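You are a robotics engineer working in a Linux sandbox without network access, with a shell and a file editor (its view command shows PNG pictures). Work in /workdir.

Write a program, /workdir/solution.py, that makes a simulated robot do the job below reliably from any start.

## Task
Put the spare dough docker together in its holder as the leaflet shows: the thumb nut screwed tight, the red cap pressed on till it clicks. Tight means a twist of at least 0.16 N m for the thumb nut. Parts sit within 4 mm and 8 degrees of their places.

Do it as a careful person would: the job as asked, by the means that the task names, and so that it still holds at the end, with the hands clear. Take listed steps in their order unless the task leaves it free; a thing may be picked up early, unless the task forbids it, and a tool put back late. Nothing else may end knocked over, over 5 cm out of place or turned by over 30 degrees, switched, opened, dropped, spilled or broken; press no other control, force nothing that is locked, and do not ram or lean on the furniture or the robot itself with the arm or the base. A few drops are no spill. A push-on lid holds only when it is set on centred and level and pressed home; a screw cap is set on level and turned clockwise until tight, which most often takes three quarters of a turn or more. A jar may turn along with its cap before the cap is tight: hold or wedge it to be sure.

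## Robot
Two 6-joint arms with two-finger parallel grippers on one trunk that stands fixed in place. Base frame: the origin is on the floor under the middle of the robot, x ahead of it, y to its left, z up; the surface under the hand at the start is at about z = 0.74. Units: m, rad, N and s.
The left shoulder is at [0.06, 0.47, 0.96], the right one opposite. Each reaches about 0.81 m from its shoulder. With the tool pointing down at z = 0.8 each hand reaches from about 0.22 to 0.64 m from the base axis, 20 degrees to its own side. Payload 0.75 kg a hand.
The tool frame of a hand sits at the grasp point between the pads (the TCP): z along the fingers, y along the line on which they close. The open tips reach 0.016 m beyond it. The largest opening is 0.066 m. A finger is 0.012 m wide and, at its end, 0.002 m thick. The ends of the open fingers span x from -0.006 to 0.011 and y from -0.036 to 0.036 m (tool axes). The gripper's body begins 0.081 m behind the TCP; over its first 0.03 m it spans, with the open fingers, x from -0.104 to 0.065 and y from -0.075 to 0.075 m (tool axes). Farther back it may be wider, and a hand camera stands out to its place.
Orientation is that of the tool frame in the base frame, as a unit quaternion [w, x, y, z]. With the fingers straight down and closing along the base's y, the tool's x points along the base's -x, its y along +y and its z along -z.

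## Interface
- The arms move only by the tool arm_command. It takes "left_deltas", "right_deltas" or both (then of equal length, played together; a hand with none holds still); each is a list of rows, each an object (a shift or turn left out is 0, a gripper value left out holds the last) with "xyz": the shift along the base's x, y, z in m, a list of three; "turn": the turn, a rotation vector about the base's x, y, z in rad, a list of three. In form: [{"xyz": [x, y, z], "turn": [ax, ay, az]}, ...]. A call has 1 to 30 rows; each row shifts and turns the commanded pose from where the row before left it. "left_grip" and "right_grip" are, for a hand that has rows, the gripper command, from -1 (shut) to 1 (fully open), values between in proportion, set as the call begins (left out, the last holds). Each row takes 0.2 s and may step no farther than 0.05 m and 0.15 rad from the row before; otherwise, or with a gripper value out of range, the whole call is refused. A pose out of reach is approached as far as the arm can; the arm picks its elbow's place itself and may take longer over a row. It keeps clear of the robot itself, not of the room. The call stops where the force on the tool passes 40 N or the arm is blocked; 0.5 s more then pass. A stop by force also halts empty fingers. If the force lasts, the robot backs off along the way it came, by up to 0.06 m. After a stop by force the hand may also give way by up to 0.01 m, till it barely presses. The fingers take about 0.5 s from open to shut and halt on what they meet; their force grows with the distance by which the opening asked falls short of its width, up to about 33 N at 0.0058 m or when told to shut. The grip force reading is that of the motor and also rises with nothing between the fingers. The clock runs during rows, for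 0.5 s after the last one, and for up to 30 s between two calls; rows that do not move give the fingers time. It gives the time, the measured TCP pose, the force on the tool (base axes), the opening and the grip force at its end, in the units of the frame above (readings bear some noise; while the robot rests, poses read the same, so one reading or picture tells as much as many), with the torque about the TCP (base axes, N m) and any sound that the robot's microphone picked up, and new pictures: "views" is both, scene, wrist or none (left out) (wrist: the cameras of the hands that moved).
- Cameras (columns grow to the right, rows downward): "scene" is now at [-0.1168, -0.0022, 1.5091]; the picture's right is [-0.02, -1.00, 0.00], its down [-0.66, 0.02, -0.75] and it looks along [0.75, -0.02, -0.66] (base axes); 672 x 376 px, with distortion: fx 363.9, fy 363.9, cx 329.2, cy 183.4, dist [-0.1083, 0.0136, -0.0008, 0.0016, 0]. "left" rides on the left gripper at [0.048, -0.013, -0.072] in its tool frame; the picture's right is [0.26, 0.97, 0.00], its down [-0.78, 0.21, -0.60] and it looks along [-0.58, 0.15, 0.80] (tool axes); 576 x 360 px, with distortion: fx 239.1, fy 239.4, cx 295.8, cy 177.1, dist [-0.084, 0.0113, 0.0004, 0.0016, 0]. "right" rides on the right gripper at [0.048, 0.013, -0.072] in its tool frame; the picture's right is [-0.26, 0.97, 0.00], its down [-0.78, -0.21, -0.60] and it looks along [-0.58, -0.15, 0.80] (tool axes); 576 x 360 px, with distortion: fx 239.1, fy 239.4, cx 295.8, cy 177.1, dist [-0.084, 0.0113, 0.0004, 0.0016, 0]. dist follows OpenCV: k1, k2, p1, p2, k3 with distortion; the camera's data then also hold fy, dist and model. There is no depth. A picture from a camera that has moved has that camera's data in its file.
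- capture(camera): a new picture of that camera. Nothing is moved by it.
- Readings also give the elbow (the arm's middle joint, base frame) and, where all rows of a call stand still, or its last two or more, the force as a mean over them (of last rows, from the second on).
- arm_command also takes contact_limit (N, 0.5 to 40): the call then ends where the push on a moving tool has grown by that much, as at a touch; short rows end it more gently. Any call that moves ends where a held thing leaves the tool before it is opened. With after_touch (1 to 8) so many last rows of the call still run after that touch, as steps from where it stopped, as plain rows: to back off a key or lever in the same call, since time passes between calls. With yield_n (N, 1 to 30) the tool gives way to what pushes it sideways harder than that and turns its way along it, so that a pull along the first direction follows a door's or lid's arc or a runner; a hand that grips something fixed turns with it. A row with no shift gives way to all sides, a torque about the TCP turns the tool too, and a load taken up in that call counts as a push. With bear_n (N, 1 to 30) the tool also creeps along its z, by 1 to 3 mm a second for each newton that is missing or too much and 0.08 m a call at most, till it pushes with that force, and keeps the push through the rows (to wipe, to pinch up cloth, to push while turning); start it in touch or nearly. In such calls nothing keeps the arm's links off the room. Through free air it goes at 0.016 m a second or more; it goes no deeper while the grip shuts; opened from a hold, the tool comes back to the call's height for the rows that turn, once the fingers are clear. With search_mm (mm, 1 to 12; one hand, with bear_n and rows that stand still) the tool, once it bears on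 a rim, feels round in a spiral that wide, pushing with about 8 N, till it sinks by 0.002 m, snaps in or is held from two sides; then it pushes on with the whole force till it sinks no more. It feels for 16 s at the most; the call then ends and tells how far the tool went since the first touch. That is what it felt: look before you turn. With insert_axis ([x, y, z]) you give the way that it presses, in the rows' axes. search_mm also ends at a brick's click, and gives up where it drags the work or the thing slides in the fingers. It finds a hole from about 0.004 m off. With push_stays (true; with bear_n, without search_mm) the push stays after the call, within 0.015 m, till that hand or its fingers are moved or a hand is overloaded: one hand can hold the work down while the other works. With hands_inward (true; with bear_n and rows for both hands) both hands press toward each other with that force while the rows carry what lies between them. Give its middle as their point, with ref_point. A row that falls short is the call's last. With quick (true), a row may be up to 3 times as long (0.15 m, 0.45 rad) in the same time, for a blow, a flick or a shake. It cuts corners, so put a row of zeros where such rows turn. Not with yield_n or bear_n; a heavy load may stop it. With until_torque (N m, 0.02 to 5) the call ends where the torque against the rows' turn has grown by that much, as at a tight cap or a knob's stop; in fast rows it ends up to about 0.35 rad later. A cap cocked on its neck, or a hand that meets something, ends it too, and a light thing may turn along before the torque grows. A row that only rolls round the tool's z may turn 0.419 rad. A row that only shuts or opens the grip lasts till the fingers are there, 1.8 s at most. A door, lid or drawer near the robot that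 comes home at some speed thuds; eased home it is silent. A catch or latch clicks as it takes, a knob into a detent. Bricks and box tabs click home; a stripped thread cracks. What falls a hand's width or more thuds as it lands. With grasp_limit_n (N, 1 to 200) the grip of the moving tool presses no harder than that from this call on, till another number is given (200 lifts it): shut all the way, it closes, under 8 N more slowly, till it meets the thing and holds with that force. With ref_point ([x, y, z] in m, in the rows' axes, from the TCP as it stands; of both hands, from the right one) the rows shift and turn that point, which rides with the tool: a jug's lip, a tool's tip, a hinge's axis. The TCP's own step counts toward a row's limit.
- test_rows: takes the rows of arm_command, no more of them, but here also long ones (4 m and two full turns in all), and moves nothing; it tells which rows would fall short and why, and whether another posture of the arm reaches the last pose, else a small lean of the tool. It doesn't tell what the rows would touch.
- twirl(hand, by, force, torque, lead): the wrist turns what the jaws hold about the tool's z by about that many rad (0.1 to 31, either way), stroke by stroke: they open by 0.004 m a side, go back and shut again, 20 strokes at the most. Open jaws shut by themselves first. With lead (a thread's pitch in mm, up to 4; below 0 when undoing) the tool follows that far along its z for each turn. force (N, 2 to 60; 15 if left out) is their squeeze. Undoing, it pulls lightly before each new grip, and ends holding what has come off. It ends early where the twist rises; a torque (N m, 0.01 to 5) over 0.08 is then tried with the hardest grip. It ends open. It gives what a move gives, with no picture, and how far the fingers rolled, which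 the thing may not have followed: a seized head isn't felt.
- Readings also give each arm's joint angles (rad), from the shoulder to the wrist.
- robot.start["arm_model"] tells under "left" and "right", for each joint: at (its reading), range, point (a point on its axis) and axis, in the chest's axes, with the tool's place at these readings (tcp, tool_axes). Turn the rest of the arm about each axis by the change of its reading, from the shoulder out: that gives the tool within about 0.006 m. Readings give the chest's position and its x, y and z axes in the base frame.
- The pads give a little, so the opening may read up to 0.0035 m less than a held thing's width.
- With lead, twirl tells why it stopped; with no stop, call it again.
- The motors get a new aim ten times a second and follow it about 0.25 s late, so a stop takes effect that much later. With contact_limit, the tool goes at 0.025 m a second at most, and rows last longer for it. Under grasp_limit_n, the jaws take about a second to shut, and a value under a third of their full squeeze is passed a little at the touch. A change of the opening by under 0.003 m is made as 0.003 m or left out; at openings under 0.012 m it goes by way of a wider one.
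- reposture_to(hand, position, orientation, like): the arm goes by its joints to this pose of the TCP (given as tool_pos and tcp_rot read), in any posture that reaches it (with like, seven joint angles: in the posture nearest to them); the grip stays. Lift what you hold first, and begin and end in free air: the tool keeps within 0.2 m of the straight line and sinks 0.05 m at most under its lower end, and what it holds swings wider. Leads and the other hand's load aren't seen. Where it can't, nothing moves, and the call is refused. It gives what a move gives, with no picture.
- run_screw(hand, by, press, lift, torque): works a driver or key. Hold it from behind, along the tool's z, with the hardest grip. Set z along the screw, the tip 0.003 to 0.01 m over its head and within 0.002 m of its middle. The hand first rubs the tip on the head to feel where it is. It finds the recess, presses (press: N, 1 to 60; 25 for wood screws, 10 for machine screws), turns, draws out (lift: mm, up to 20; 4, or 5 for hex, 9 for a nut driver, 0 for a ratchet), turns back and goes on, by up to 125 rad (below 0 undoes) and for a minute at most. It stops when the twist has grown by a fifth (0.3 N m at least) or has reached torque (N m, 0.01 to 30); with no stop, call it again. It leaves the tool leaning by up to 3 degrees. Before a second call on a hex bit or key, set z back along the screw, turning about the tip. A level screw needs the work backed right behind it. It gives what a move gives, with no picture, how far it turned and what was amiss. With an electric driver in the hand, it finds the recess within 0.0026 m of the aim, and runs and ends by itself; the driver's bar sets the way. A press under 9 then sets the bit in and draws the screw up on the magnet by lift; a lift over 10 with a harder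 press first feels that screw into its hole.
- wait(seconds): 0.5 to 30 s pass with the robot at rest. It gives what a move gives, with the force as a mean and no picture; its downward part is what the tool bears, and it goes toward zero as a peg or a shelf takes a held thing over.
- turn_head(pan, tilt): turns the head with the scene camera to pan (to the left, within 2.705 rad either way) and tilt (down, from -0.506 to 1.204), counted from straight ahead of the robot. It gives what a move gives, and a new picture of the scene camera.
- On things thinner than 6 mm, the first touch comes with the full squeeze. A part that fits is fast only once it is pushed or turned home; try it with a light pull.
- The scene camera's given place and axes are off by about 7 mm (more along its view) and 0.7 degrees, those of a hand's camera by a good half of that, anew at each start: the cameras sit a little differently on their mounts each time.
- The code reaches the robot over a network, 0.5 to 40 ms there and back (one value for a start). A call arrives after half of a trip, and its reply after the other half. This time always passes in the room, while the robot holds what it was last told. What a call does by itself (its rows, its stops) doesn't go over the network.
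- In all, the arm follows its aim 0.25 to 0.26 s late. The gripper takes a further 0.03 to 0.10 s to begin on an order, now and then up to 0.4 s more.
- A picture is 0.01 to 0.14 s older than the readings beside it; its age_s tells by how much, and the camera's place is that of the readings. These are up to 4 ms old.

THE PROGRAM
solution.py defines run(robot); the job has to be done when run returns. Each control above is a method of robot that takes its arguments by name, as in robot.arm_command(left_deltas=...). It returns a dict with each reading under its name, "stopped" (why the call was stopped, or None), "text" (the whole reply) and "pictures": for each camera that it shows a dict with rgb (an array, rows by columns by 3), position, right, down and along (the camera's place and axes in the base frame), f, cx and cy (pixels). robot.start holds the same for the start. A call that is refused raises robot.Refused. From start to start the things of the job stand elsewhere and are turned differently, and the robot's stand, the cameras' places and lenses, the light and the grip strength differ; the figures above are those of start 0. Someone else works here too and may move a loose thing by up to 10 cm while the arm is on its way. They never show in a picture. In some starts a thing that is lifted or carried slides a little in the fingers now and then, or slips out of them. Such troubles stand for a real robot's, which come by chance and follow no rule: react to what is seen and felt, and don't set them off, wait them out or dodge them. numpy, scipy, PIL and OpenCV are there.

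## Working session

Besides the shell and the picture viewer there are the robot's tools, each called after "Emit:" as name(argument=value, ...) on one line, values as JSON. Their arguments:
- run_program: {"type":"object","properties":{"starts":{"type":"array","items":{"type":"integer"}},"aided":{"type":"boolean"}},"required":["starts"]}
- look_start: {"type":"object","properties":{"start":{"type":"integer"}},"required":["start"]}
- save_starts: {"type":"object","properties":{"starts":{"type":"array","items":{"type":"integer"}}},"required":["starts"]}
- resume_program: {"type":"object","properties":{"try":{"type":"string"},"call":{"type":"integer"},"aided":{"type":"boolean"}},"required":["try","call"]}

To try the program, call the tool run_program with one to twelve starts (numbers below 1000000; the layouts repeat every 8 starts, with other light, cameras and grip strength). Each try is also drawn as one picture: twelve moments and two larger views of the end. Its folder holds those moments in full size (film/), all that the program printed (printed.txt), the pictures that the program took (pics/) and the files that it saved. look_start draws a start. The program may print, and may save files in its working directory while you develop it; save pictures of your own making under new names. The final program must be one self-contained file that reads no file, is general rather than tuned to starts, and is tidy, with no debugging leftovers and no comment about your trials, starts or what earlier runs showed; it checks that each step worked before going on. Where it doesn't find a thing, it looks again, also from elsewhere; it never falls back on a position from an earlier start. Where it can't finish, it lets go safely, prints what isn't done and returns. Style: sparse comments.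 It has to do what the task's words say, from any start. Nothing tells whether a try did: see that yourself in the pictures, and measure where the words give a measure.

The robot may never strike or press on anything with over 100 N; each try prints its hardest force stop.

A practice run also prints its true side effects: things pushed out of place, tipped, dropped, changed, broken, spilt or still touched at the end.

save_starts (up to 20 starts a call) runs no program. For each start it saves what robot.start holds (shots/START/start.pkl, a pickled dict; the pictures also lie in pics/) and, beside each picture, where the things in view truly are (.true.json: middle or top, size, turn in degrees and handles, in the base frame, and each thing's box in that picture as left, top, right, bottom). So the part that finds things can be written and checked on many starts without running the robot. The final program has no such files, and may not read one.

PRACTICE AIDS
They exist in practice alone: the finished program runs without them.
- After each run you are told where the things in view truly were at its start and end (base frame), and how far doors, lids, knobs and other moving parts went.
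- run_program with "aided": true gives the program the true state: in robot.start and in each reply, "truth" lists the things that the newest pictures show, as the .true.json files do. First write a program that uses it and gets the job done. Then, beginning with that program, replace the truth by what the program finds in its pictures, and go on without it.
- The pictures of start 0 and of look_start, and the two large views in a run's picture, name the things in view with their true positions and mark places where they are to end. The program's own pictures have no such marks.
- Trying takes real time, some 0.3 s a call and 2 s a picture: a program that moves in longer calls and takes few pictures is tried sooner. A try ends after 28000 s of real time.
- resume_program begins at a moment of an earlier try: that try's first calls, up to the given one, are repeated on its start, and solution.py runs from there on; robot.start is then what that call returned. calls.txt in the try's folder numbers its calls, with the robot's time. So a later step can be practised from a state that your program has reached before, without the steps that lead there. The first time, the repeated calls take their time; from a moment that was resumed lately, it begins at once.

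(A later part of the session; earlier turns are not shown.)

```bash
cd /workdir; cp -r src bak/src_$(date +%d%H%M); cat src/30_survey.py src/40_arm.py
```

```text
def adjust(chains, marks, sightings, scatter):
    """Moves the calibrations and the marks till they explain the sightings; gives the misses in pixels.

    sightings[view] lists (mark, pixel); a mark is an index into marks or a point in tool axes.
    """
    spread = np.repeat([.02, .05, .007, .007, .006], [3, 3, 3, 3, 2])
    each = len(spread)
    first = each * len(chains)
    size = first + 2 * len(marks)

    def misses(view, shift=0):
        view.relocate()
        points = [view.tcp + view.tool @ m if np.ndim(m) else marks[m] + shift for m, _ in sightings[view]]
        return (view.project(points) - [pixel for _, pixel in sightings[view]]).ravel()

    views = [view for view in sightings if sightings[view]]
    for _ in range(3):
        rows = [np.diag(np.r_[np.ones(first), np.full(size - first, .05)])]
        wanted = [-c.errors / spread for c in chains] + [np.zeros(size - first)]
        for view in views:
            miss, errors = misses(view), view.chain.errors
            slopes = np.zeros((len(miss), size))
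            for k in range(each):
                errors[k] += 1e-5
                slopes[:, each * chains.index(view.chain) + k] = (misses(view) - miss) * 1e5 * spread[k]
                errors[k] -= 1e-5
            columns = first + 2 * np.repeat([0 if np.ndim(m) else m for m, _ in sightings[view]], 2)
            for k in range(2):
                slopes[np.arange(len(miss)), columns + k] = (misses(view, np.eye(3)[k] * 1e-5) - miss) * 100
            weight = np.repeat((scatter ** 2 + (miss.reshape(-1, 2) ** 2).sum(1) / 4) ** -.5, 2)
            rows.append(slopes * weight[:, None])
            wanted.append(-miss * weight)
        step = np.linalg.lstsq(np.vstack(rows), np.concatenate(wanted), rcond=None)[0]
        for k, chain in enumerate(chains):
            chain.errors += step[each * k:each * (k + 1)] * spread
        marks[:, :2] += step[first:].reshape(-1, 2) * 1e-3
    return {view: norm(misses(view).reshape(-1, 2), axis=1) if sightings[view] else np.zeros(0) for view in sightings}


def sight_fingers(view):
    sightings = []
    for side in (-1, 1):
        points, tangents = fingertip(side, view.opening)
        corner = CORNER + [0, side * view.opening / 2, 0]
        shift, quality = fit_edges([view], lambda x, _: (view.tcp + (points + x) @ view.tool.T, tangents @ view.tool.T),
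                                   np.zeros(3), [.004, .004, 1e-5], (8, 5, 3, 2, 1))
        if quality > .6:
            sightings.append((corner, view.project(view.tcp + view.tool @ (corner + shift))))
    return sightings


def calibrate(chains, views, parts):
    """Finds the joint zeros and camera mounts from wrist views of the parts; tells whether that held."""
    kinds, marks = np.array([p.kind for p in parts]), np.array([p.place for p in parts])
    blobs = {view: find_blobs(view) for view in views}
    for gate in (45, 30, 20, 12, 8, 5, 3):
        sightings = {view: [] for view in views}
        for view in views:
            for blob in blobs[view]:
                apart = norm(view.project(marks) - blob.pixel, axis=1) + 1e3 * (kinds != blob.kind)
                if apart.min() < gate:
                    sightings[view].append((apart.argmin(), blob.pixel))
        for view in adjust(chains, marks, sightings, gate / 6):
            view.relocate()
    for _ in range(2):
        sightings = {view: sight_fingers(view) for view in views}
        for view in views:
            for i, (kind, mark) in enumerate(zip(kinds, marks)):
                if view.shows(view.project(mark), 12) and norm(mark - view.place) < .5:
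                    place, quality = fit_lying([view], kind, mark)
                    if quality > .72:
                        sightings[view].append((i, view.project(place)))
        misses = adjust(chains, marks, sightings, .15)
    good = [sum((misses[view] < 1).sum() - 2 for view in views if view.chain is chain) for chain in chains]
    return min(good) >= 15


def register(scene, parts):
    """Corrects the place and axes of the scene camera from parts whose places are known."""
    pairs = [(part.place, blob.pixel) for blob in find_blobs(scene) for part in parts
             if part.kind == blob.kind and norm(part.place - blob.place) < .04]
    if len(pairs) < 6:
        raise Setback('the head camera could not be matched to the table')
    marks, pixels = (np.array(column) for column in zip(*pairs))
    place, axes, x = scene.place, scene.axes, np.zeros(6)

    def misses(x):
        scene.place, scene.axes = place + x[:3] * .02, turn(x[3:] * .02) @ axes
        return np.r_[(scene.project(marks) - pixels).ravel(), x / 2]

    for scatter in (5, 2, .7):
        x = least_squares(misses, x, loss='cauchy', f_scale=scatter).x
    misses(x)


def spike_phase(views, centre, axis=UP):
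    """The bearing of one spike of a wheel."""
    angles, total = deg(np.arange(0, 360, 3)), 0
    spokes = ring(angles, axis)
    for view in views:
        pixels = view.project(centre + .023 * spokes)
        weight = np.clip(spokes @ unit((view.place - centre) * [1, 1, 0]) + .6, 0, 1) * view.shows(pixels)
        tone = view.sample(view.rgb, pixels)[:, 0]
        total += (weight * (tone - tone.mean()) * np.exp(12j * angles)).sum() / norm(view.place - centre)
    return np.angle(total) / 12


def take_stock(views):
    """The parts that lie flat on the table in these views."""
    groups = []
    for blob in (blob for view in views for blob in find_blobs(view)):
        group = next((g for g in groups if g[0].kind == blob.kind and norm(g[0].place - blob.place) < .012), None)
        if group is None:
            groups.append(group := [])
        group.append(blob)
    parts = []
    for group in sorted(groups, key=lambda g: -len(g) * (.4 if g[0].kind in ('wheel', 'bush') else 1)):
        kind, guess = group[0].kind, np.median([blob.place for blob in group], 0)
        if any(norm(p.place - guess) < .8 * (SHAPES[kind].extent + SHAPES[p.kind].extent) for p in parts):
            continue
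        fits = {view: fit_lying([view], kind, guess) for view in views if view.shows(view.project(guess))}
        good = [view for view in fits if fits[view][1] > .47]
        if min(len(good), len(group)) >= min(2, len(views)):
            place = np.median([fits[view][0] for view in good], 0)
            parts.append(Part(kind, place, spike_phase(good, place) if kind == 'wheel' else 0))
    return parts


def tally(views, colours, points):
    """For each colour, in how many views each point shows it."""
    counts = np.zeros((len(colours), len(points)))
    for view in views:
        pixels, masks = view.project(points), view.masks()
        shown = view.shows(pixels)
        columns, rows = pixels[shown].round().astype(int).T
        counts[:, shown] += [masks[colour][rows, columns] for colour in colours]
    return counts


def coloured(views, colour, part):
    """The share of the part's place that shows this colour."""
    points = part.place + .65 * SHAPES[part.kind].radius * ring(deg(np.arange(0, 360, 20)), part.axis)
    return tally(views, (colour,), points).sum() / max(1, sum(view.shows(view.project(points)).sum() for view in views))


def find_patches(views, colour, level, width):
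    """The outlines, counterclockwise, of the patches of this colour that are at least so wide."""
    xs, ys = np.arange(.2, .9, .002), np.arange(-.55, .55, .002)
    cells = grid(xs, ys, [level])
    hits, table = tally(views, (colour, 'table'), cells)
    mask = (hits > 1 + 1.5 * table).reshape(len(xs), -1).astype(np.uint8)
    for operation, size in ((cv2.MORPH_CLOSE, 5), (cv2.MORPH_OPEN, round(width / .002))):
        mask = cv2.morphologyEx(mask, operation, np.ones((size, size), np.uint8))
    count, labels = cv2.connectedComponents(mask)
    return [cv2.convexHull(cells[labels.ravel() == label, :2].astype(np.float32))[:, 0] for label in range(1, count)]


def find_holder(views):
    """The axle's top and the bearing of the handle from it, or None."""
    for patch in find_patches(views, 'wood', PLATE_TOP, .03):
        middle, sides, angle = cv2.minAreaRect(patch)
        if (abs(np.sort(sides)[::-1] / 2 - PLATE_HALVES) < [.0125, .01]).all():
            reaches, along = np.linspace(-.1, .1, 40), heading(deg(angle + 90 * (sides[1] > sides[0])))
            red = tally(views, ('cap',), np.r_[middle, HANDLE_LEVEL] + reaches[:, None] * along)[0]
            x, _ = fit_edges(views, lambda x, _: plate_outline(np.r_[x[:2], PLATE_TOP], x[2]),
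                             [*middle, bearing(along * np.sign(red @ reaches))], [.004, .004, .03])
            return np.r_[x[:2], AXLE_TOP] - .0755 * heading(x[2]), x[2]
    return None


def find_strays(views, kind, room):
    """Up to four places that show this kind's colour where none is known to be; the likeliest first."""
    xs, ys, shape = np.arange(.22, .8, .002), np.arange(-.55, .55, .002), SHAPES[kind]
    cells = grid(xs, ys, [PLATE_TOP + .001])
    share = tally(views, (kind,), cells)[0] / (1 + sum(view.shows(view.project(cells)) for view in views))
    share[room.distances(cells, []) < 0] = 0
    for part in room.parts:
        share[norm((cells - part.place)[:, :2], axis=1) < SHAPES[part.kind].radius + .004] = 0
    share, strays = cv2.GaussianBlur(share.reshape(len(xs), -1), (0, 0), shape.radius / .005).ravel(), []
    while share.max() > .4 and len(strays) < 4:
        place = cells[share.argmax()]
        strays.append(Part(kind, place + UP * shape.height / 2))
        dev.note('stray', kind, place * 1e3, share.max().round(2))  #DEV
        share[norm(cells - place, axis=1) < 1.8 * shape.radius] = 0
    return strays


def fit_axle(views, guess, length):
    """The axle's top near guess, and how well it fits."""
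    steps = np.arange(-.008, .008, .0006)
    shifts = grid(steps, steps, [0])
    votes = sum(edge_votes(view, *axle_outline(guess, view.place, length), shifts) for view in views)
    return fit_edges(views, lambda x, view: axle_outline(x, view.place, length), guess + shifts[votes.argmax()],
                     [.002] * 3, FINE)


def fit_near(views, kind, guess, slack, rise=.0012):
    """The centre of a level part near guess, and how well it fits."""
    steps = np.arange(-slack, slack, .0008)
    shifts = grid(steps, steps, np.arange(-rise, rise + 1e-4, .0012))
    votes = sum(edge_votes(view, *outline(kind, guess, UP, view.place), shifts, 1.5) for view in views)
    return fit_edges(views, lambda x, view: outline(kind, x, UP, view.place), guess + shifts[votes.argmax()],
                     [.002] * 3, FINE)


def only(model, chosen):
    """The model with just the points that are chosen for each view."""
    return lambda x, view: tuple(array[chosen[view]] for array in model(x, view))


def fit_fallen(views, kind, guess):
    """The centre and axis of a part near guess that may lean or lie on its side, and how well they fit."""
    def model(x, view):
        return outline(kind, x[:3], unit(x[3:]), view.place)

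    def thinned(x):
        """Points that fall together in the picture count as one."""
        cells = {view: (view.project(model(x, view)[0]) / 3).round() for view in views}
        return only(model, {view: np.unique(cells[view], axis=0, return_index=True)[1] for view in views})

    axes = [UP] + [unit(UP + lean * way) for lean in (.18, .36) for way in ring(deg(np.arange(0, 360, 45)))]
    if kind != 'wheel':
        axes += list(ring(deg(np.arange(0, 360 if kind == 'cap' else 180, 15))))
    steps = np.arange(-1, 1, .075) * max(.012, .9 * SHAPES[kind].radius)
    shifts, options = grid(steps, steps, np.arange(0, .0121, .002)), []
    for axis in axes:
        x = np.r_[guess[:2], TABLE + half_height(kind, axis), axis]
        votes = sum(edge_votes(view, *thinned(x)(x, view), shifts, 1.5) for view in views)
        options.append((votes.max(), x + np.r_[shifts[votes.argmax()], 0, 0, 0]))
    starts = [x for _, x in sorted(options, key=lambda option: -option[0])[:6]]
    x, quality = max((fit_edges(views, thinned(x), x, [.002] * 3 + [.1] * 3, FINE) for x in starts), key=lambda fit: fit[1])
    return x[:3], unit(x[3:]), quality


def fit_part(views, kind, guess):
    """The part near guess as it lies, or None."""
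    (place, quality), axis = fit_near(views, kind, np.r_[guess[:2], TABLE + SHAPES[kind].height / 2], .01, .0036), UP
    if quality < .7:
        fallen = fit_fallen(views, kind, guess)
        if fallen[2] > quality + .05:
            place, axis, quality = fallen
    part = Part(kind, place, spike_phase(views, place, axis) if kind == 'wheel' else 0, axis)
    dev.lying(views, part, quality, guess)  #DEV
    return part if quality > .5 and coloured(views[-1:], kind, part) > .3 else None


def fit_held(views, hold):
    """How the part really sits between the fingers, and how well that fits."""
    def model(x, view):
        return outline(hold.kind, view.tcp + view.tool @ x[:3], view.tool @ attitude(0, x[3])[2], view.place)

    def unhidden(x):
        return only(model, {view: ~behind_fingers(view, model(x, view)[0]) for view in views})

    steps = np.arange(-.006, .0061, .0006)
    shifts, options = grid(steps, [0], steps), []
    for lean in deg(np.arange(-20, 21, 4)):
        x = np.r_[hold.centre, hold.tilt + lean]
        votes = np.mean([edge_votes(view, *unhidden(x)(x, view), shifts @ view.tool.T) for view in views], 0)
        votes -= 8 * norm(shifts, axis=1) + .15 * abs(lean)
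        options.append((votes.max(), x + np.r_[shifts[votes.argmax()], 0]))
    start = max(options, key=lambda option: option[0])[1]
    x, quality = fit_edges(views, unhidden(start), start, [.001, .00015, .001, .04], FINE)
    return Hold(hold.kind, x[:3], x[3]), quality


def coloured_foot(views, kind, centre):
    """The share of a stacked part's foot, near its bore, that shows its colour."""
    foot, arc = centre - UP * (SHAPES[kind].height / 2 - .001), deg(np.arange(-80, 81, 10))
    return np.mean([tally([view], (kind,), foot + .0062 * ring(bearing(view.place - centre) + arc)) for view in views])


class Link:
    """The robot and its newest readings."""

    def __init__(self, robot):
        self.robot, self.reply, self.clicked = robot, robot.start, False

    def call(self, name, **arguments):
        self.reply = getattr(self.robot, name)(**arguments)
        self.clicked |= any(sound in str(self.reply.get('heard')) for sound in ('snap', 'click'))
        return self.reply

    def picture(self, camera):
        return self.robot.capture(camera=camera)['pictures'][camera]


class Arm:
    """Moves one arm in joint space, allowing for the play and sag of its joints."""
    STIFFNESS = np.array([200, 300, 200, 60, 100, 30])

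    def __init__(self, link, side):
        self.link, self.side, self.chain = link, side, Chain(link.reply, side)
        self.outward = np.sign(self.chain.shoulder[1])
        self.resync()

    def resync(self):
        """After a stop the robot aims so that the arm stays where it is."""
        self.command = self.lead(self.q, self.q)
        self.command_pose = self.chain.forward(self.command)[:2]

    def reading(self, name):
        return np.array(self.link.reply[f'{self.side}_{name}'])

    @property
    def q(self):
        return self.chain.read_joints(self.link.reply)

    @property
    def axes(self):
        return self.chain.true(self.q)[1]

    def point(self, at=CORNER, q=None):
        p, R, _ = self.chain.true(self.q if q is None else q)
        return p + R @ at

    def radial(self, place):
        return bearing(place - self.chain.shoulder)

    def reach(self, place):
        return norm((place - self.chain.shoulder)[:2])

    def solve(self, place, R=None, at=CORNER, near=None):
        """Joints that bring the tool's point at to place, with the wrist unflipped or as in near; else None."""
        R = attitude(self.radial(place), TILT) if R is None else R
        waist = self.radial(place) * np.sign(self.chain.axes[0, 2])
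        seeds = [near] if near is not None else [np.array([waist, .5, 1.4, 0, pitch, 0]) for pitch in (.6, -.6)]
        found = [self.chain.inverse(place - R @ at, R, seed) for seed in seeds]
        return min((q for q in found if q is not None), key=lambda q: abs(q[3]), default=None)

    def need(self, *arguments, **options):
        q = self.solve(*arguments, **options)
        if q is None:
            raise Setback(f'the {self.side} arm cannot reach there')
        return q

    def lead(self, goal, q, boost=0):
        """The command that brings the joints from q to goal and leaves the others in the middle of their play."""
        falling = np.array([2.5, 10 + 45 * self.reach(self.point(q=goal)), 14, 3, 7, 3]) / 1e3
        rising = np.array([-2.5, 4, -3, -3, -3, -3]) / 1e3
        moving = goal - np.where(goal > q, rising, falling) + boost * np.sign(goal - q)
        return np.where(abs(goal - q) > 2e-4, moving, q - (falling + rising) / 2)

    def send(self, commands, step=.02, pace=.07, wait=0, opening=None):
        """Plays joint commands as rows; gives why it stopped, or None."""
        rows, options = [{}] * wait, {}
        for goal in commands:
            p, R, _ = self.chain.forward(goal)
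            way, angle = norm(p - self.command_pose[0]), norm(rotvec(R @ self.command_pose[1].T))
            count = int(max(way / step, angle / .14, abs(goal - self.command).max() / pace)) + 1
            for q in np.linspace(self.command, goal, count + 1)[1:]:
                (p, R, _), (old_p, old_R) = self.chain.forward(q), self.command_pose
                # The robot rounds each row, so round here and carry the remainder.
                shift, twist = (p - old_p).round(4), deg(np.degrees(rotvec(R @ old_R.T)).round(2))
                rows.append({'xyz': shift.tolist(), 'turn': twist.tolist()})
                self.command_pose = old_p + shift, turn(twist) @ old_R
            self.command = goal
        rows.append({})
        if opening is not None:
            options[f'{self.side}_grip'] = float(np.clip(opening / .033 - 1, -1, 1))
        for first in range(0, len(rows), 30):
            reply = self.link.call('arm_command', **{f'{self.side}_deltas': rows[first:first + 30]}, **options)
            if reply['stopped'] or 'now the measured' in reply['text']:
                self.resync()
                return reply['stopped'] or 'fell short'
        return None

    def go(self, *path, **options):
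        stop = self.send([self.lead(b, a) for a, b in zip((self.q,) + path, path)], **options)
        if stop and stop != 'fell short':
            raise Setback(f'the {self.side} arm stopped: {stop}')

    def travel(self, goal):
        """A long move through free air."""
        command = np.clip(self.lead(goal, self.q), *self.chain.limits.T)
        p, R, _ = self.chain.forward(command)
        try:
            reply = self.link.call('reposture_to', hand=self.side, position=p.tolist(),
                                   orientation=np.roll(Rotation.from_matrix(R).as_quat(), 1).tolist(),
                                   like=np.insert(command, 2, 0).tolist())
        except self.link.robot.Refused:
            return self.go(goal)
        self.command, self.command_pose = command, (p, R)
        if reply['stopped']:
            self.resync()
            raise Setback(f"the {self.side} arm stopped: {reply['stopped']}")

    def carry(self, goal):
        """A long move at a gentle pace."""
        self.go(goal)
        if abs(self.q - goal).max() > .3:
            self.travel(goal)

    def grip(self, opening):
        self.send([], wait=2, opening=opening)

    def holds(self, kind):
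        return -.005 < self.reading('grip_width') - 2 * SHAPES[kind].radius < .002

    def look(self):
        self.link.call('wait', seconds=.5)  # the picture lags, so the arm has to be at rest
        return View(self.link.picture(self.side), self.chain, self.link.reply)

    def swung(self, q, shift):
        """The joints q with the hand taken sideways, to the left, by the waist."""
        return q + np.eye(6)[0] * shift / self.reach(self.point(q=q)) * np.sign(self.chain.axes[0, 2])

    def motion(self, at):
        """How the tool's point moves and the tool turns with each joint."""
        _, R, J = self.chain.true(self.q)
        return J[:3] + np.cross(J[3:].T, R @ at).T, J[3:]

    def trim(self, goal, at, tolerance, rounds):
        """Sets the point where sinking by the shoulder will take it to goal."""
        boost, across = np.zeros(6), turn(-self.radial(goal) * UP)[:2]
        for _ in range(rounds):
            q, place, (moves, turns) = self.q, self.point(at), self.motion(at)
            landing = across @ (np.eye(3) - np.outer(moves[:, 1], UP) / moves[2, 1])
            miss = landing @ (goal - place)
            wrong = abs(miss) > tolerance
            if not wrong.any():
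                return
            wrist = turns[:, 3:]
            pitch = np.r_[0, 0, 0, wrist.T @ np.linalg.solve(wrist @ wrist.T + 1e-3 * np.eye(3), across[1])]
            levers = np.array([pitch, np.eye(6)[0]])[wrong].T
            change = levers @ np.linalg.solve((landing @ moves @ levers)[wrong], miss[wrong])
            self.send([self.lead(q + change, q, boost)])
            stuck = (self.q - q) * np.sign(change) < abs(change) / 3
            boost = (boost + [7e-4, 0, 0, 1e-3, 2e-3, 1e-3]) * stuck

    def sink(self, depth, at=CORNER):
        """Lowers the point with the shoulder alone, which keeps its place over the goal."""
        q = self.q
        if self.send([self.lead(q - np.eye(6)[1] * depth / self.motion(at)[0][2, 1], q)], step=.03):
            raise Setback(f'the {self.side} arm stopped on its way down')

    def bear(self, force, at):
        """Changes the command so that the point presses straight down with this force."""
        lacking = self.reading('contact_force') - force * UP
        return self.send([self.command + lacking @ self.motion(at)[0] / self.STIFFNESS], step=.006)

    def twist(self, at):
        """The torque on the tool about the upright through its point."""
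        return (self.reading('ft_torque') - np.cross(self.axes @ at, self.reading('contact_force')))[2]

    def relax(self):
        self.send([self.lead(self.q, self.q)])
```

```bash
cd /workdir; cat src/50_plan.py
```

```text
def hand_points(opening):
    """Points over the gripper, in tool axes, and the room that each should keep."""
    fingers = [[x, side * (opening / 2 + y), CORNER[2] - back]
               for back in (0, .005, .012, .022, .035, .06, .085) for side in (-1, 1)
               for x in np.linspace(CORNER[0] + .2 * back, CORNER[0] - .01 - .35 * min(back, .06), 3)
               for y in (0, min(.0015 + .445 * back, .028))]
    rail = grid([-.035, 0, .035], np.linspace(-.075, .075, 7), [-.081, -.11])
    cameras = np.vstack([grid([-.104, -.07], [-.028, 0, .028], [-.081, -.12]), grid([.062], [-.022, .022], [-.075, -.095])])
    wrist = grid([-.035, .035], [-.035, .035], [-.14, -.17, -.2, -.23])
    points = np.vstack([fingers, rail, cameras, wrist])
    return points, np.minimum(.002 + .12 * (CORNER[2] - points[:, 2]), .012)


class Room:
    """What stands on the table."""
    # Middle along the handle, half length, half width and top of the plate, the block, the cheeks with the handle.
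    HOLDER = [(.0755, *PLATE_HALVES, PLATE_TOP), (.029, .043, .017, TABLE + .026), (.1185, .0765, .017, TABLE + .112)]

    def __init__(self, tip, azimuth, leaflets, parts):
        self.tip, self.parts = tip, parts
        self.blocks = [(corners, TABLE + .27) for corners in leaflets]
        self.blocks += [(rectangle(tip + middle * heading(azimuth), azimuth, halves)[:, :2], top)
                        for middle, *halves, top in self.HOLDER]

    def distances(self, points, parts):
        """How far each point is from the nearest fixture or one of the parts; negative inside."""
        flat, z, gaps = points[:, :2], points[:, 2], []
        for corners, top in self.blocks:
            normals = np.array([unit([y, -x]) for x, y in corners - np.roll(corners, 1, 0)])
            gaps.append([(flat @ normals.T - (corners * normals).sum(1)).max(1), z - top])
        gaps.append([norm(flat - self.tip[:2], axis=1) - SHAPES['wheel'].extent, z - AXLE_TOP])
        for kind, place, _, axis in parts:
            gaps.append([norm(flat - place[:2], axis=1) - SHAPES[kind].extent, z - place[2] - half_height(kind, axis)])
        return (norm(np.maximum(gaps, 0), axis=1) + np.minimum(np.max(gaps, 1), 0)).min(0)

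    def clearance(self, arm, postures, opening, but=None):
        """The least room that the gripper has to spare in these postures."""
        points, margins = hand_points(opening)
        placed = np.vstack([p + points @ R.T for p, R, _ in map(arm.chain.true, postures)])
        return (self.distances(placed, [part for part in self.parts if part is not but]) - np.tile(margins, len(postures))).min()


Pick = namedtuple('Pick', 'cost clearance arm part azimuth tilt high looks')


def opening_for(kind):
    return 2 * SHAPES[kind].radius + (.009 if kind == 'wheel' else .013)


def grip_azimuth(part, wish):
    """The nearest direction of the fingers that suits the part: between a wheel's spikes, along a toppled part."""
    if toppled(part):
        return wish + np.clip(wrap(bearing(part.axis) - wish, np.pi), -.1, .1)
    return wish + wrap(part.phase + deg(15) - wish, deg(30)) * (part.kind == 'wheel')


def grips(part, radial, tilt):
    """Azimuths and tilts of the fingers. Changing the tilt for the other one sets a toppled part upright."""
    if toppled(part):
        ends = [0] if part.kind == 'cap' else [0, np.pi]
        return [(bearing(part.axis) + end + offset, lean) for end in ends
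                for offset, lean in ((0, STEEP), (np.pi, TILT), (np.pi - .3, TILT), (np.pi + .3, TILT))]
    return [(grip_azimuth(part, radial) + deg(yaw), tilt) for yaw in range(-60, 61, 30 if part.kind == 'wheel' else 15)]


def grip_pose(part, azimuth, tilt):
    """Where the fingertips' lower corners go, and the tool's axes, which keep the pads square to the part."""
    shape, ahead, R = SHAPES[part.kind], heading(azimuth), attitude(azimuth, tilt)
    if toppled(part):
        return part.place + R @ [.005, 0, shape.radius - .003], R
    offset = .0007 * ahead - .0005 * UP if part.kind == 'wheel' else (.001 - shape.height / 2) * UP
    return part.place + offset, turn(ahead * (np.cross(UP, part.axis) @ ahead)) @ R


def over(arm, goal, height):
    """The place at that height from which sinking by the shoulder leads to goal."""
    return goal + height * (UP + heading(arm.radial(goal)) * (arm.chain.shoulder - goal)[2] / arm.reach(goal))


def plan_pick(room, arm, part, azimuth, tilt):
    """The postures for taking a part with the fingers pointing toward azimuth, or None."""
    goal, R = grip_pose(part, azimuth, tilt)
    yaw, opening = wrap(azimuth - arm.radial(part.place)), opening_for(part.kind)
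    down = arm.solve(goal, R)
    if down is None or tilt == TILT and abs(yaw) > deg(80):
        return None
    above = arm.solve(over(arm, goal, .013), R, near=down)
    look = arm.solve(goal + .035 * UP - (.01 + SHAPES[part.kind].extent / 2) * heading(azimuth), R, near=down)
    high = arm.solve(np.r_[(goal - .02 * heading(azimuth))[:2], HIGH])
    if above is None or look is None or high is None:
        return None
    options = []
    # Swinging aside should take the hand back rather than on, so that the part stays in the picture.
    for shift in sorted((.04, -.04), key=lambda shift: shift * (yaw - .15 * arm.outward)):
        aside = arm.swung(look, shift)
        path = [down, above, look, *np.linspace(aside, high, 5), *np.linspace(look, high, 5)]
        options.append((min(room.clearance(arm, path, opening, part), .004), aside))
    clearance, aside = max(options, key=lambda option: option[0])
    straight_wrist = max(0, .2 - min(abs(down[4]), abs(look[4]))) + (down[4] * look[4] < 0)
    stretched = max(0, .45 - down[2])
    cramped = (.004 - clearance) * (30 if clearance > 0 else 300)
    cost = yaw ** 2 + 3 * straight_wrist + stretched + cramped + norm((goal - room.tip)[:2])
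    return Pick(cost, clearance, arm, part, azimuth, tilt, high, (aside, look))


def best_pick(room, arms, parts, tried=(), tilt=TILT):
    """The easiest way to take one of the parts, unlike the ways tried before; or None."""
    def cost(plan):
        return plan.cost + sum(.3 + (old.arm is plan.arm and abs(wrap(old.azimuth - plan.azimuth)) < .15)
                               for old in tried if norm(old.part.place - plan.part.place) < .02)

    plans = [plan_pick(room, arm, part, *grip) for part in parts for arm in arms if arm.reach(part.place) < .76
             for grip in grips(part, arm.radial(part.place), tilt)]
    return min((plan for plan in plans if plan and plan.clearance > -.004), key=cost, default=None)


def plan_rest(room, arm, hold, near):
    """A way to lay the held part flat on a free spot, or None."""
    shape = SHAPES[hold.kind]
    spots = np.r_[near[:2], TABLE] + grid([-.16, -.08, 0, .08], [-.08, 0, .08], [0])
    free = spots[(room.distances(spots, room.parts) > shape.extent + .025) & (spots[:, 0] > .33)]
    return best_pick(room, [arm], [Part(hold.kind, spot + UP * shape.height / 2) for spot in free],
                     tilt=min((TILT, STEEP), key=lambda tilt: abs(tilt - hold.tilt)))


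def plan_carry(room, arm, hold, goal):
    """The posture at goal's height to which a held part can rise on the most direct line, or None."""
    start, extent = arm.point(hold.centre), SHAPES[hold.kind].extent
    for share in (.75, .6, .45, .3, .15, 0):
        gate = arm.solve(np.r_[(start + share * (goal - start))[:2], goal[2]], at=hold.centre)
        if gate is not None and all(room.clearance(arm, [arm.q + t * (gate - arm.q)], 2 * extent) > min(.15 * t, .012 + extent)
                                    for t in np.linspace(0, 1, 13)[1:]):
            return gate
    return None
```

```bash
cd /workdir; cat src/60_job.py
```

```text
class Job:
    # Where the left hand looks at the table from (x, y, z, azimuth, tilt); the right hand mirrors it.
    TOUR = [(.30, .30, .99, 0, 15), (.30, .08, .99, 0, 15), (.45, .14, .99, 0, 20), (.50, .40, .99, -80, 20),
            (.46, .16, 1., -60, 25), (.38, .02, 1., -50, 30), (.36, .22, 1.08, -30, 5)]

    def __init__(self, robot):
        self.link = Link(robot)
        self.arms = [Arm(self.link, side) for side in ('left', 'right')]
        self.done = self.tours = 0
        self.room = self.tip = self.scene = self.hold = self.pick = None
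        self.tried = []
        self.offered = False  # whether the next part has been over the axle and so may be on it

    def park(self, arm):
        arm.travel(arm.need(np.array([.42, .4 * arm.outward, HIGH])))

    def tour(self):
        """Pictures of the table from both hands, from slightly other places each time."""
        views, shift = [], .03 * heading(2.4 * self.tours) * (self.tours > 0)
        self.tours += 1
        for arm in self.arms:
            self.arm = arm
            arm.grip(.066)
            for x, y, z, azimuth, tilt in self.TOUR:
                R = attitude(deg(azimuth) * arm.outward, deg(tilt))
                q = arm.solve((shift + [x, y, z]) * [1, arm.outward, 1], R, np.zeros(3))
                if q is not None:
                    arm.travel(q)
                    views.append(arm.look())
            self.park(arm)
        return views

    def overview(self):
        self.scene.rgb = self.link.picture('scene')['rgb']
        return [self.scene]

    def survey(self):
        for arm in self.arms:
            arm.chain.errors[:] = 0
            self.park(arm)
        self.scene = View(self.link.call('turn_head', pan=0, tilt=.85 + .04 * self.tours)['pictures']['scene'])
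        views, rough = self.tour(), take_stock([self.scene])
        if len(rough) < 6 or not calibrate([arm.chain for arm in self.arms], views, rough):
            raise Setback('the hand cameras could not be matched to the table')
        holder = find_holder(views)
        if holder is None:
            raise Setback('the holder was not found')
        self.room = Room(*holder, find_patches(views, 'wheel', TABLE + .005, .07), take_stock(views))
        self.tip = self.room.tip
        register(self.scene, self.room.parts)
        dev.survey(self, views)  #DEV

    def lying(self, kind):
        return [part for part in self.room.parts if part.kind == kind]

    def lacks(self, kind):
        return len(self.lying(kind)) < ORDER[self.done:].count(kind)

    def refresh(self, views, ignored=()):
        """Forgets the parts that have gone from their places and adds those that are missing."""
        self.room.parts = [part for part in self.room.parts if coloured(views, 'table', part) < .7]
        known = [*self.room.parts, *ignored]
        self.room.parts += [new for new in take_stock(views)
                            if self.lacks(new.kind) and all(norm(new.place - part.place) > .012 for part in known)]

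    def examine(self, pick):
        """Takes the hand down to a part for a close look; gives the part as it lies, or None."""
        self.arm = arm = pick.arm
        self.tried.append(pick)
        arm.grip(opening_for(pick.part.kind))
        arm.travel(pick.high)
        arm.travel(pick.looks[0])
        views = [arm.look()]
        arm.go(pick.looks[1])
        views.append(arm.look())
        part = fit_part(views, pick.part.kind, pick.part.place)
        self.room.parts = [other for other in self.room.parts
                           if other is not pick.part and not (part and norm(other.place - part.place) < .008)]
        return part

    def search(self, kind):
        """Looks over the table with the hands, and closely at whatever may be a fallen part."""
        views = self.tour()
        self.refresh(views)
        for stray in find_strays(views, kind, self.room):
            if self.lacks(kind) and (pick := best_pick(self.room, self.arms, [stray], self.tried)):
                if part := self.examine(pick):
                    self.room.parts.append(part)
                self.recover()

    def choose(self, kind):
        """Plans to take a part of this kind. A place that was tried before is not taken on the head's word alone."""
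        self.refresh(self.overview(), [pick.part for pick in self.tried])
        if self.lacks(kind):
            self.search(kind)
        # No other part may follow one that was lost over the axle till that one has been found.
        if self.offered and self.lacks(kind):
            raise Setback(f'the {kind} is lost')
        self.offered = False
        pick = best_pick(self.room, self.arms, self.lying(kind), self.tried)
        dev.chosen(self, pick)  #DEV
        if pick is None:
            self.room.parts = [part for part in self.room.parts if part.kind != kind]
            raise Setback(f'the {kind} was not found within reach')
        return pick

    def fetch(self, kind):
        self.pick = pick = self.choose(kind)
        arm, part = pick.arm, self.examine(pick)
        if part is None:
            raise Setback(f'the {kind} is not where it was')
        if abs(part.axis @ pick.part.axis) < np.cos(deg(15)):
            self.room.parts.append(part)
            raise Setback(f'the {kind} lies askew')
        self.grasp(part, grip_azimuth(part, pick.azimuth), pick.tilt)
        arm.go(pick.looks[1])
        if abs(self.hold.tilt - TILT) > deg(15):
            raise Setback(f'the {kind} has to be laid flat')
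        gate = plan_carry(self.room, arm, self.hold, self.tip + .035 * UP)
        arm.carry(pick.high if gate is None else gate)
        arm.carry(self.on_axle(self.tip[2] + .035))
        dev.show(arm, f'carried {gate is not None}', self.tip, self.hold.centre)  #DEV

    def grasp(self, part, azimuth, tilt):
        arm, (goal, R) = self.arm, grip_pose(part, azimuth, tilt)
        arm.go(arm.need(over(arm, goal, .013), R, near=arm.q))
        arm.trim(goal, CORNER, .001, 6)
        dev.show(arm, 'trimmed', goal)  #DEV
        for extra in (0, .001):
            if arm.point()[2] > goal[2] + .0008:
                arm.sink(arm.point()[2] - goal[2] + extra)
                dev.show(arm, 'sink', goal)  #DEV
        arm.relax()
        arm.grip(0)
        dev.show(arm, 'shut', goal)  #DEV
        if not arm.holds(part.kind):
            arm.grip(opening_for(part.kind))
            raise Setback(f'the {part.kind} could not be gripped')
        up = (-np.sign(tilt) * heading(azimuth) if toppled(part) else part.axis) @ arm.axes
        self.hold = Hold(part.kind, (part.place - arm.point(np.zeros(3))) @ arm.axes * [1, 0, 1], np.arctan2(-up[0], -up[2]))

    def check_grip(self):
        if not self.arm.holds(self.hold.kind):
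            raise Setback(f'the {self.hold.kind} is not in the fingers')

    def on_axle(self, level, yaw=0, near=None, place=None):
        """Joints that hold the part level and in line with the axle, its centre at this height."""
        place = np.r_[(self.tip if place is None else place)[:2], level]
        return self.arm.need(place, attitude(self.arm.radial(place) + yaw, self.hold.tilt), self.hold.centre, near)

    def two_views(self, q):
        views = []
        for shift in (.025, -.025):
            self.arm.go(self.arm.swung(q, shift * self.arm.outward))
            views.append(self.arm.look())
        return views

    def sight(self):
        """Measures the axle's top and the held part."""
        kind = self.hold.kind
        views = self.two_views(self.on_axle(self.tip[2] + SHAPES[kind].height / 2 + .018))
        self.check_grip()
        bare = AXLE_TOP - NUT_SEAT - SHAPES['nut'].height / 2 if kind == 'cap' else THREAD
        tip, quality = fit_axle(views, self.tip, bare)
        hold, fit = fit_held(views, self.hold)
        dev.sighted(self, views, tip, quality, hold, fit)  #DEV
        if quality < .4:
            raise Setback('the axle was not seen')
        self.tip = tip
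        if fit < .3 or abs(hold.tilt - TILT) > deg(25):
            raise Setback(f'the {kind} has slid in the fingers')
        self.hold = hold

    def beside_tip(self, outward, left):
        """An aim near the axle's top; a little short of it, as a push drives the soft arm outward."""
        return self.tip + turn(self.arm.radial(self.tip) * UP) @ [outward - .0005, left, 0]

    def enter(self, offset):
        """Lowers the part over the axle's top; tells whether it went on."""
        arm, at = self.arm, self.hold.centre
        touch = self.beside_tip(*offset) + UP * SHAPES[self.hold.kind].height / 2
        arm.go(self.on_axle(touch[2] + .009, place=touch))
        arm.trim(touch, at, .0005, 8)
        dev.show(arm, 'above', touch, at)  #DEV
        for push in (.005, .007):
            arm.sink(arm.point(at)[2] - touch[2] + push, at)
            dev.show(arm, 'enter', touch, at)  #DEV
            if arm.point(at)[2] < touch[2] - .004:
                return True
        arm.sink(-.012, at)
        return False

    def thread(self):
        self.offered = True
        for offsets in ([(0, 0)] * 2, [(0, 0), (-.0012, 0), (.0012, 0)], [(0, .0012), (0, -.0012), (-.0025, 0)]):
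            self.sight()
            if any(self.enter(offset) for offset in offsets):
                return
        raise Setback(f'the {self.hold.kind} does not go on the axle')

    def lower(self, level):
        """Takes the part down the axle; where it catches on the thread's end, tries again a little aside."""
        arm, at = self.arm, self.hold.centre
        level = max(level, AXLE_TOP - .1 / np.cos(self.hold.tilt))  # keeps the gripper's body off the axle
        past = AXLE_TOP - THREAD + SHAPES[self.hold.kind].height / 2 - .009
        offsets = [(0, 0), (-.001, 0), (.0015, 0), (0, .0012), (0, -.0012)]
        while offsets and arm.holds(self.hold.kind) and (now := arm.point(at)[2]) > level + .003:
            goal, place = max(level, past if now > past + .005 else now - .03), self.beside_tip(*offsets[0])
            arm.go(*[self.on_axle(z, place=place) for z in np.linspace(now, goal, 4)[1:]], step=.008)
            dev.show(arm, 'lower', np.r_[self.tip[:2], level], at)  #DEV
            if arm.point(at)[2] > goal + .005:
                arm.sink(-.003, at)
                dev.show(arm, 'CAUGHT', np.r_[self.tip[:2], level], at)  #DEV
                offsets.pop(0)
            elif goal == level:
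                return

    def withdraw(self):
        """Opens the fingers and takes them back from the axle; gives a view of it from there."""
        arm, back = self.arm, -heading(self.arm.radial(self.tip))
        arm.grip(.066 if self.hold.kind == 'wheel' else opening_for(self.hold.kind))
        if abs(self.yaw()) > .15:
            self.swing(arm.point(self.hold.centre)[2], 0)
        start, self.hold = arm.point(), None
        arm.go(arm.need(start + .008 * back + .008 * UP), arm.need(start + .05 * back + .03 * UP))
        view = arm.look()
        arm.go(arm.need(start + .07 * back + .06 * UP))
        arm.travel(arm.need(np.r_[(start + .07 * back)[:2], HIGH]))
        return view

    def seat(self, kind):
        """Where the next part comes to rest on the axle."""
        stacked = COLLAR + .99 * sum(SHAPES[k].height for k in ORDER[:self.done]) + SHAPES[kind].height / 2
        return np.r_[self.tip[:2], {'nut': NUT_RESTS, 'cap': CAP_SEAT}.get(kind, stacked)]

    def locate(self, views, kind, guess, rise=.0012):
        """The centre of a part on the axle near guess, or None."""
        place, quality = fit_near(views, kind, guess, .004, rise)
        quality = (quality + coloured_foot(views, kind, place)) / 2
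        dev.seated(self, views, kind, place, quality, guess)  #DEV
        return place if quality > .55 and abs(place[2] - guess[2]) < rise + .0025 else None

    def inspect(self, kind, guess, rise=.0012):
        """Looks with the nearer hand for a part on the axle."""
        self.arm = arm = min(self.arms, key=lambda arm: arm.reach(self.tip))
        eye = guess + .03 * UP - .045 * heading(arm.radial(self.tip))
        arm.grip(.066)
        above = arm.need(np.r_[eye[:2], HIGH])
        arm.travel(above)
        arm.travel(arm.need(eye))
        views = self.two_views(arm.need(eye))
        arm.travel(above)
        return self.locate(views, kind, guess, rise)

    def mount(self, kind):
        if self.offered:
            place = self.inspect(kind, self.seat(kind))
            self.park(self.arm)
            if place is not None:
                return
        self.fetch(kind)
        self.thread()
        self.lower(self.seat(kind)[2] + .002)
        if self.locate([self.withdraw()], kind, self.seat(kind)) is None:
            raise Setback(f'the {kind} is not on its seat')
        self.park(self.arm)

    def yaw(self):
        return wrap(bearing(self.arm.axes[:, 2]) - self.arm.radial(self.tip))

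    def swing(self, level, yaw, **options):
        """Takes the hand round the axle to this yaw; gives the twist that it then feels."""
        arm, path = self.arm, [self.arm.q]
        for angle in np.linspace(self.yaw(), yaw, int(abs(yaw - self.yaw()) / .13) + 2)[1:]:
            path.append(self.on_axle(level, angle, path[-1]))
        arm.go(*path[1:], pace=.4, **options)
        dev.show(arm, f'swing {np.degrees(yaw):.0f} twist {arm.twist(self.hold.centre):.2f}', np.r_[self.tip[:2], level], self.hold.centre)  #DEV
        return arm.twist(self.hold.centre)

    def regrip(self, level, yaw):
        """Takes the open hand to this yaw; gives a height to aim at that keeps the frame down in its holder."""
        self.swing(level + .001, yaw, opening=opening_for('nut'), wait=1)
        return self.arm.point(self.hold.centre)[2] - .007

    def wrench(self, level, start):
        """Twists the nut with the full grip over a short arc; gives the twists that it bore on the way."""
        yaws = start - deg([7, 13, 19, 25])
        self.regrip(level, start)
        idle = [self.swing(level + .001, yaw) for yaw in yaws]
        low = self.regrip(level, start)
        self.arm.grip(0)
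        twists = np.array([self.swing(low, yaw) for yaw in yaws]) - idle
        self.check_grip()
        self.arm.grip(opening_for('nut'))
        print('    WRENCH', (twists * 100).round())  #DEV
        return twists

    def screw(self, level):
        """Turns the nut clockwise, stroke by stroke; tells whether it has borne the tightening twist in two grips."""
        stroke, borne, hard = deg(55), 0, False
        self.regrip(level, stroke)
        idle = self.swing(level, 0)
        for count in range(40):
            if hard:
                twist = self.wrench(level, deg(16 + 5 * (count % 3 - 1))).max()
                borne += twist > 1.5 * TIGHT
                hard = twist > .75 * TIGHT
                if borne >= 2 and twist > 1.5 * TIGHT:
                    return True
                continue
            low = self.regrip(level, stroke)
            hard = self.swing(low, 0, opening=2 * SHAPES['nut'].radius - .0048, wait=2) - idle > .6 * TIGHT
            self.check_grip()
            if not hard:
                self.swing(low, -stroke)
                level = max(NUT_SEAT, level - PITCH * stroke / np.pi)
                hard = level == NUT_SEAT
        return False

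    def tighten(self):
        place = self.inspect('nut', np.r_[self.tip[:2], (NUT_RESTS + NUT_SEAT) / 2], .006)
        if place is None:
            raise Setback('the nut was not seen on the axle')
        self.tip = np.r_[place[:2], self.tip[2]]
        self.hold = Hold('nut', CORNER + [-.001, 0, .006] @ attitude(0, TILT), TILT)
        self.arm.go(self.on_axle(place[2] + .03), self.on_axle(place[2]))
        tight = self.screw(place[2])
        if self.locate([self.withdraw()], 'nut', np.r_[self.tip[:2], NUT_SEAT]) is None or not tight:
            raise Setback('the nut is not tight')
        self.park(self.arm)

    def press(self):
        """Presses the cap home with the flat underside of the shut fingers."""
        place = self.inspect('cap', self.seat('cap'), .0024)
        if place is None:
            raise Setback('the cap was not seen on the axle')
        arm, top, tilt = self.arm, place + UP * SHAPES['cap'].height / 2, deg(78.7)
        R, at = attitude(arm.radial(top), tilt), CORNER + [-.014, 0, 0] @ attitude(0, tilt)
        arm.grip(0)
        arm.travel(arm.need(np.r_[top[:2], HIGH], R, at))
        arm.go(arm.need(top + .01 * UP, R, at, arm.q))
        arm.trim(top, at, np.array([.006, .001]), 5)
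        dev.show(arm, 'over', top, at)  #DEV
        arm.sink(arm.point(at)[2] - top[2] + .003, at)
        for force in range(8, 42, 4):
            dev.show(arm, f'press {force}', top, at)  #DEV
            if self.link.clicked or norm(arm.point(at) - top) > .01 or arm.bear(force, at):
                break
        dev.show(arm, 'pressed', top, at)  #DEV
        arm.relax()
        arm.go(arm.need(top + .04 * UP, R, at, arm.q))
        if not self.link.clicked:
            raise Setback('the cap did not click')
        self.park(arm)

    def put_back(self):
        arm, hold, rest = self.arm, self.hold, plan_rest(self.room, self.arm, self.hold, self.pick.part.place)
        if rest is None:
            raise Setback(f'there is no room to lay the {hold.kind} down')
        R = attitude(rest.azimuth, rest.tilt)
        height = max(half_height(hold.kind, R @ attitude(0, hold.tilt)[2]), (R @ (hold.centre - CORNER))[2])
        arm.carry(rest.high)
        arm.carry(rest.looks[1])
        arm.go(arm.need(np.r_[rest.part.place[:2], TABLE + height + .002], R, hold.centre, arm.q), step=.008)
        dev.show(arm, 'laid', rest.part.place, hold.centre)  #DEV
        arm.grip(opening_for(hold.kind))
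        self.hold = None
        arm.go(rest.looks[1])
        arm.travel(rest.high)

    def recover(self):
        """Takes the hand up and away, and lays down what it still holds."""
        arm = self.arm
        if self.hold:
            offset = arm.point(self.hold.centre) - self.tip
            if norm(offset[:2]) < .012 and offset[2] < SHAPES[self.hold.kind].height / 2 - .003:
                self.withdraw()
        start = arm.point()
        for q in (arm.solve(start + .025 * UP, arm.axes, near=arm.q), arm.solve(np.r_[start[:2], HIGH])):
            if q is not None and arm.point()[2] < HIGH - .02:
                (arm.carry if self.hold else arm.travel)(q)
        if self.hold and arm.reading('grip_width') > .004:
            self.put_back()
        self.hold = None
        self.park(arm)

    def persist(self, step, *arguments):
        """Does the step, starting it anew from a safe pose after each setback."""
        reason, failures = None, (Setback, self.link.robot.Refused)
        for attempt in range(8):
            try:
                if attempt:
                    self.recover()
                dev.checkpoint(self)  #DEV
                return step(*arguments)
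            except failures as setback:
                print('SETBACK', setback)  #DEV
                reason = setback
        with suppress(*failures):
            self.recover()
        raise Trouble(reason)

    def work(self):
        self.persist(self.survey)
        for kind in ORDER[self.done:]:
            self.link.clicked = self.offered = False
            self.persist(self.mount, kind)
            if kind in ('nut', 'cap'):
                self.persist(self.tighten if kind == 'nut' else self.press)
            self.done += 1


def run(robot):
    job = Job(robot)
    try:
        job.work()
    except Trouble as trouble:
        print(f"Stopped: {trouble}. Not done: {', '.join(ORDER[job.done:])}.")
    else:
        print('The docker is together: the nut is tight and the cap has clicked.')
```

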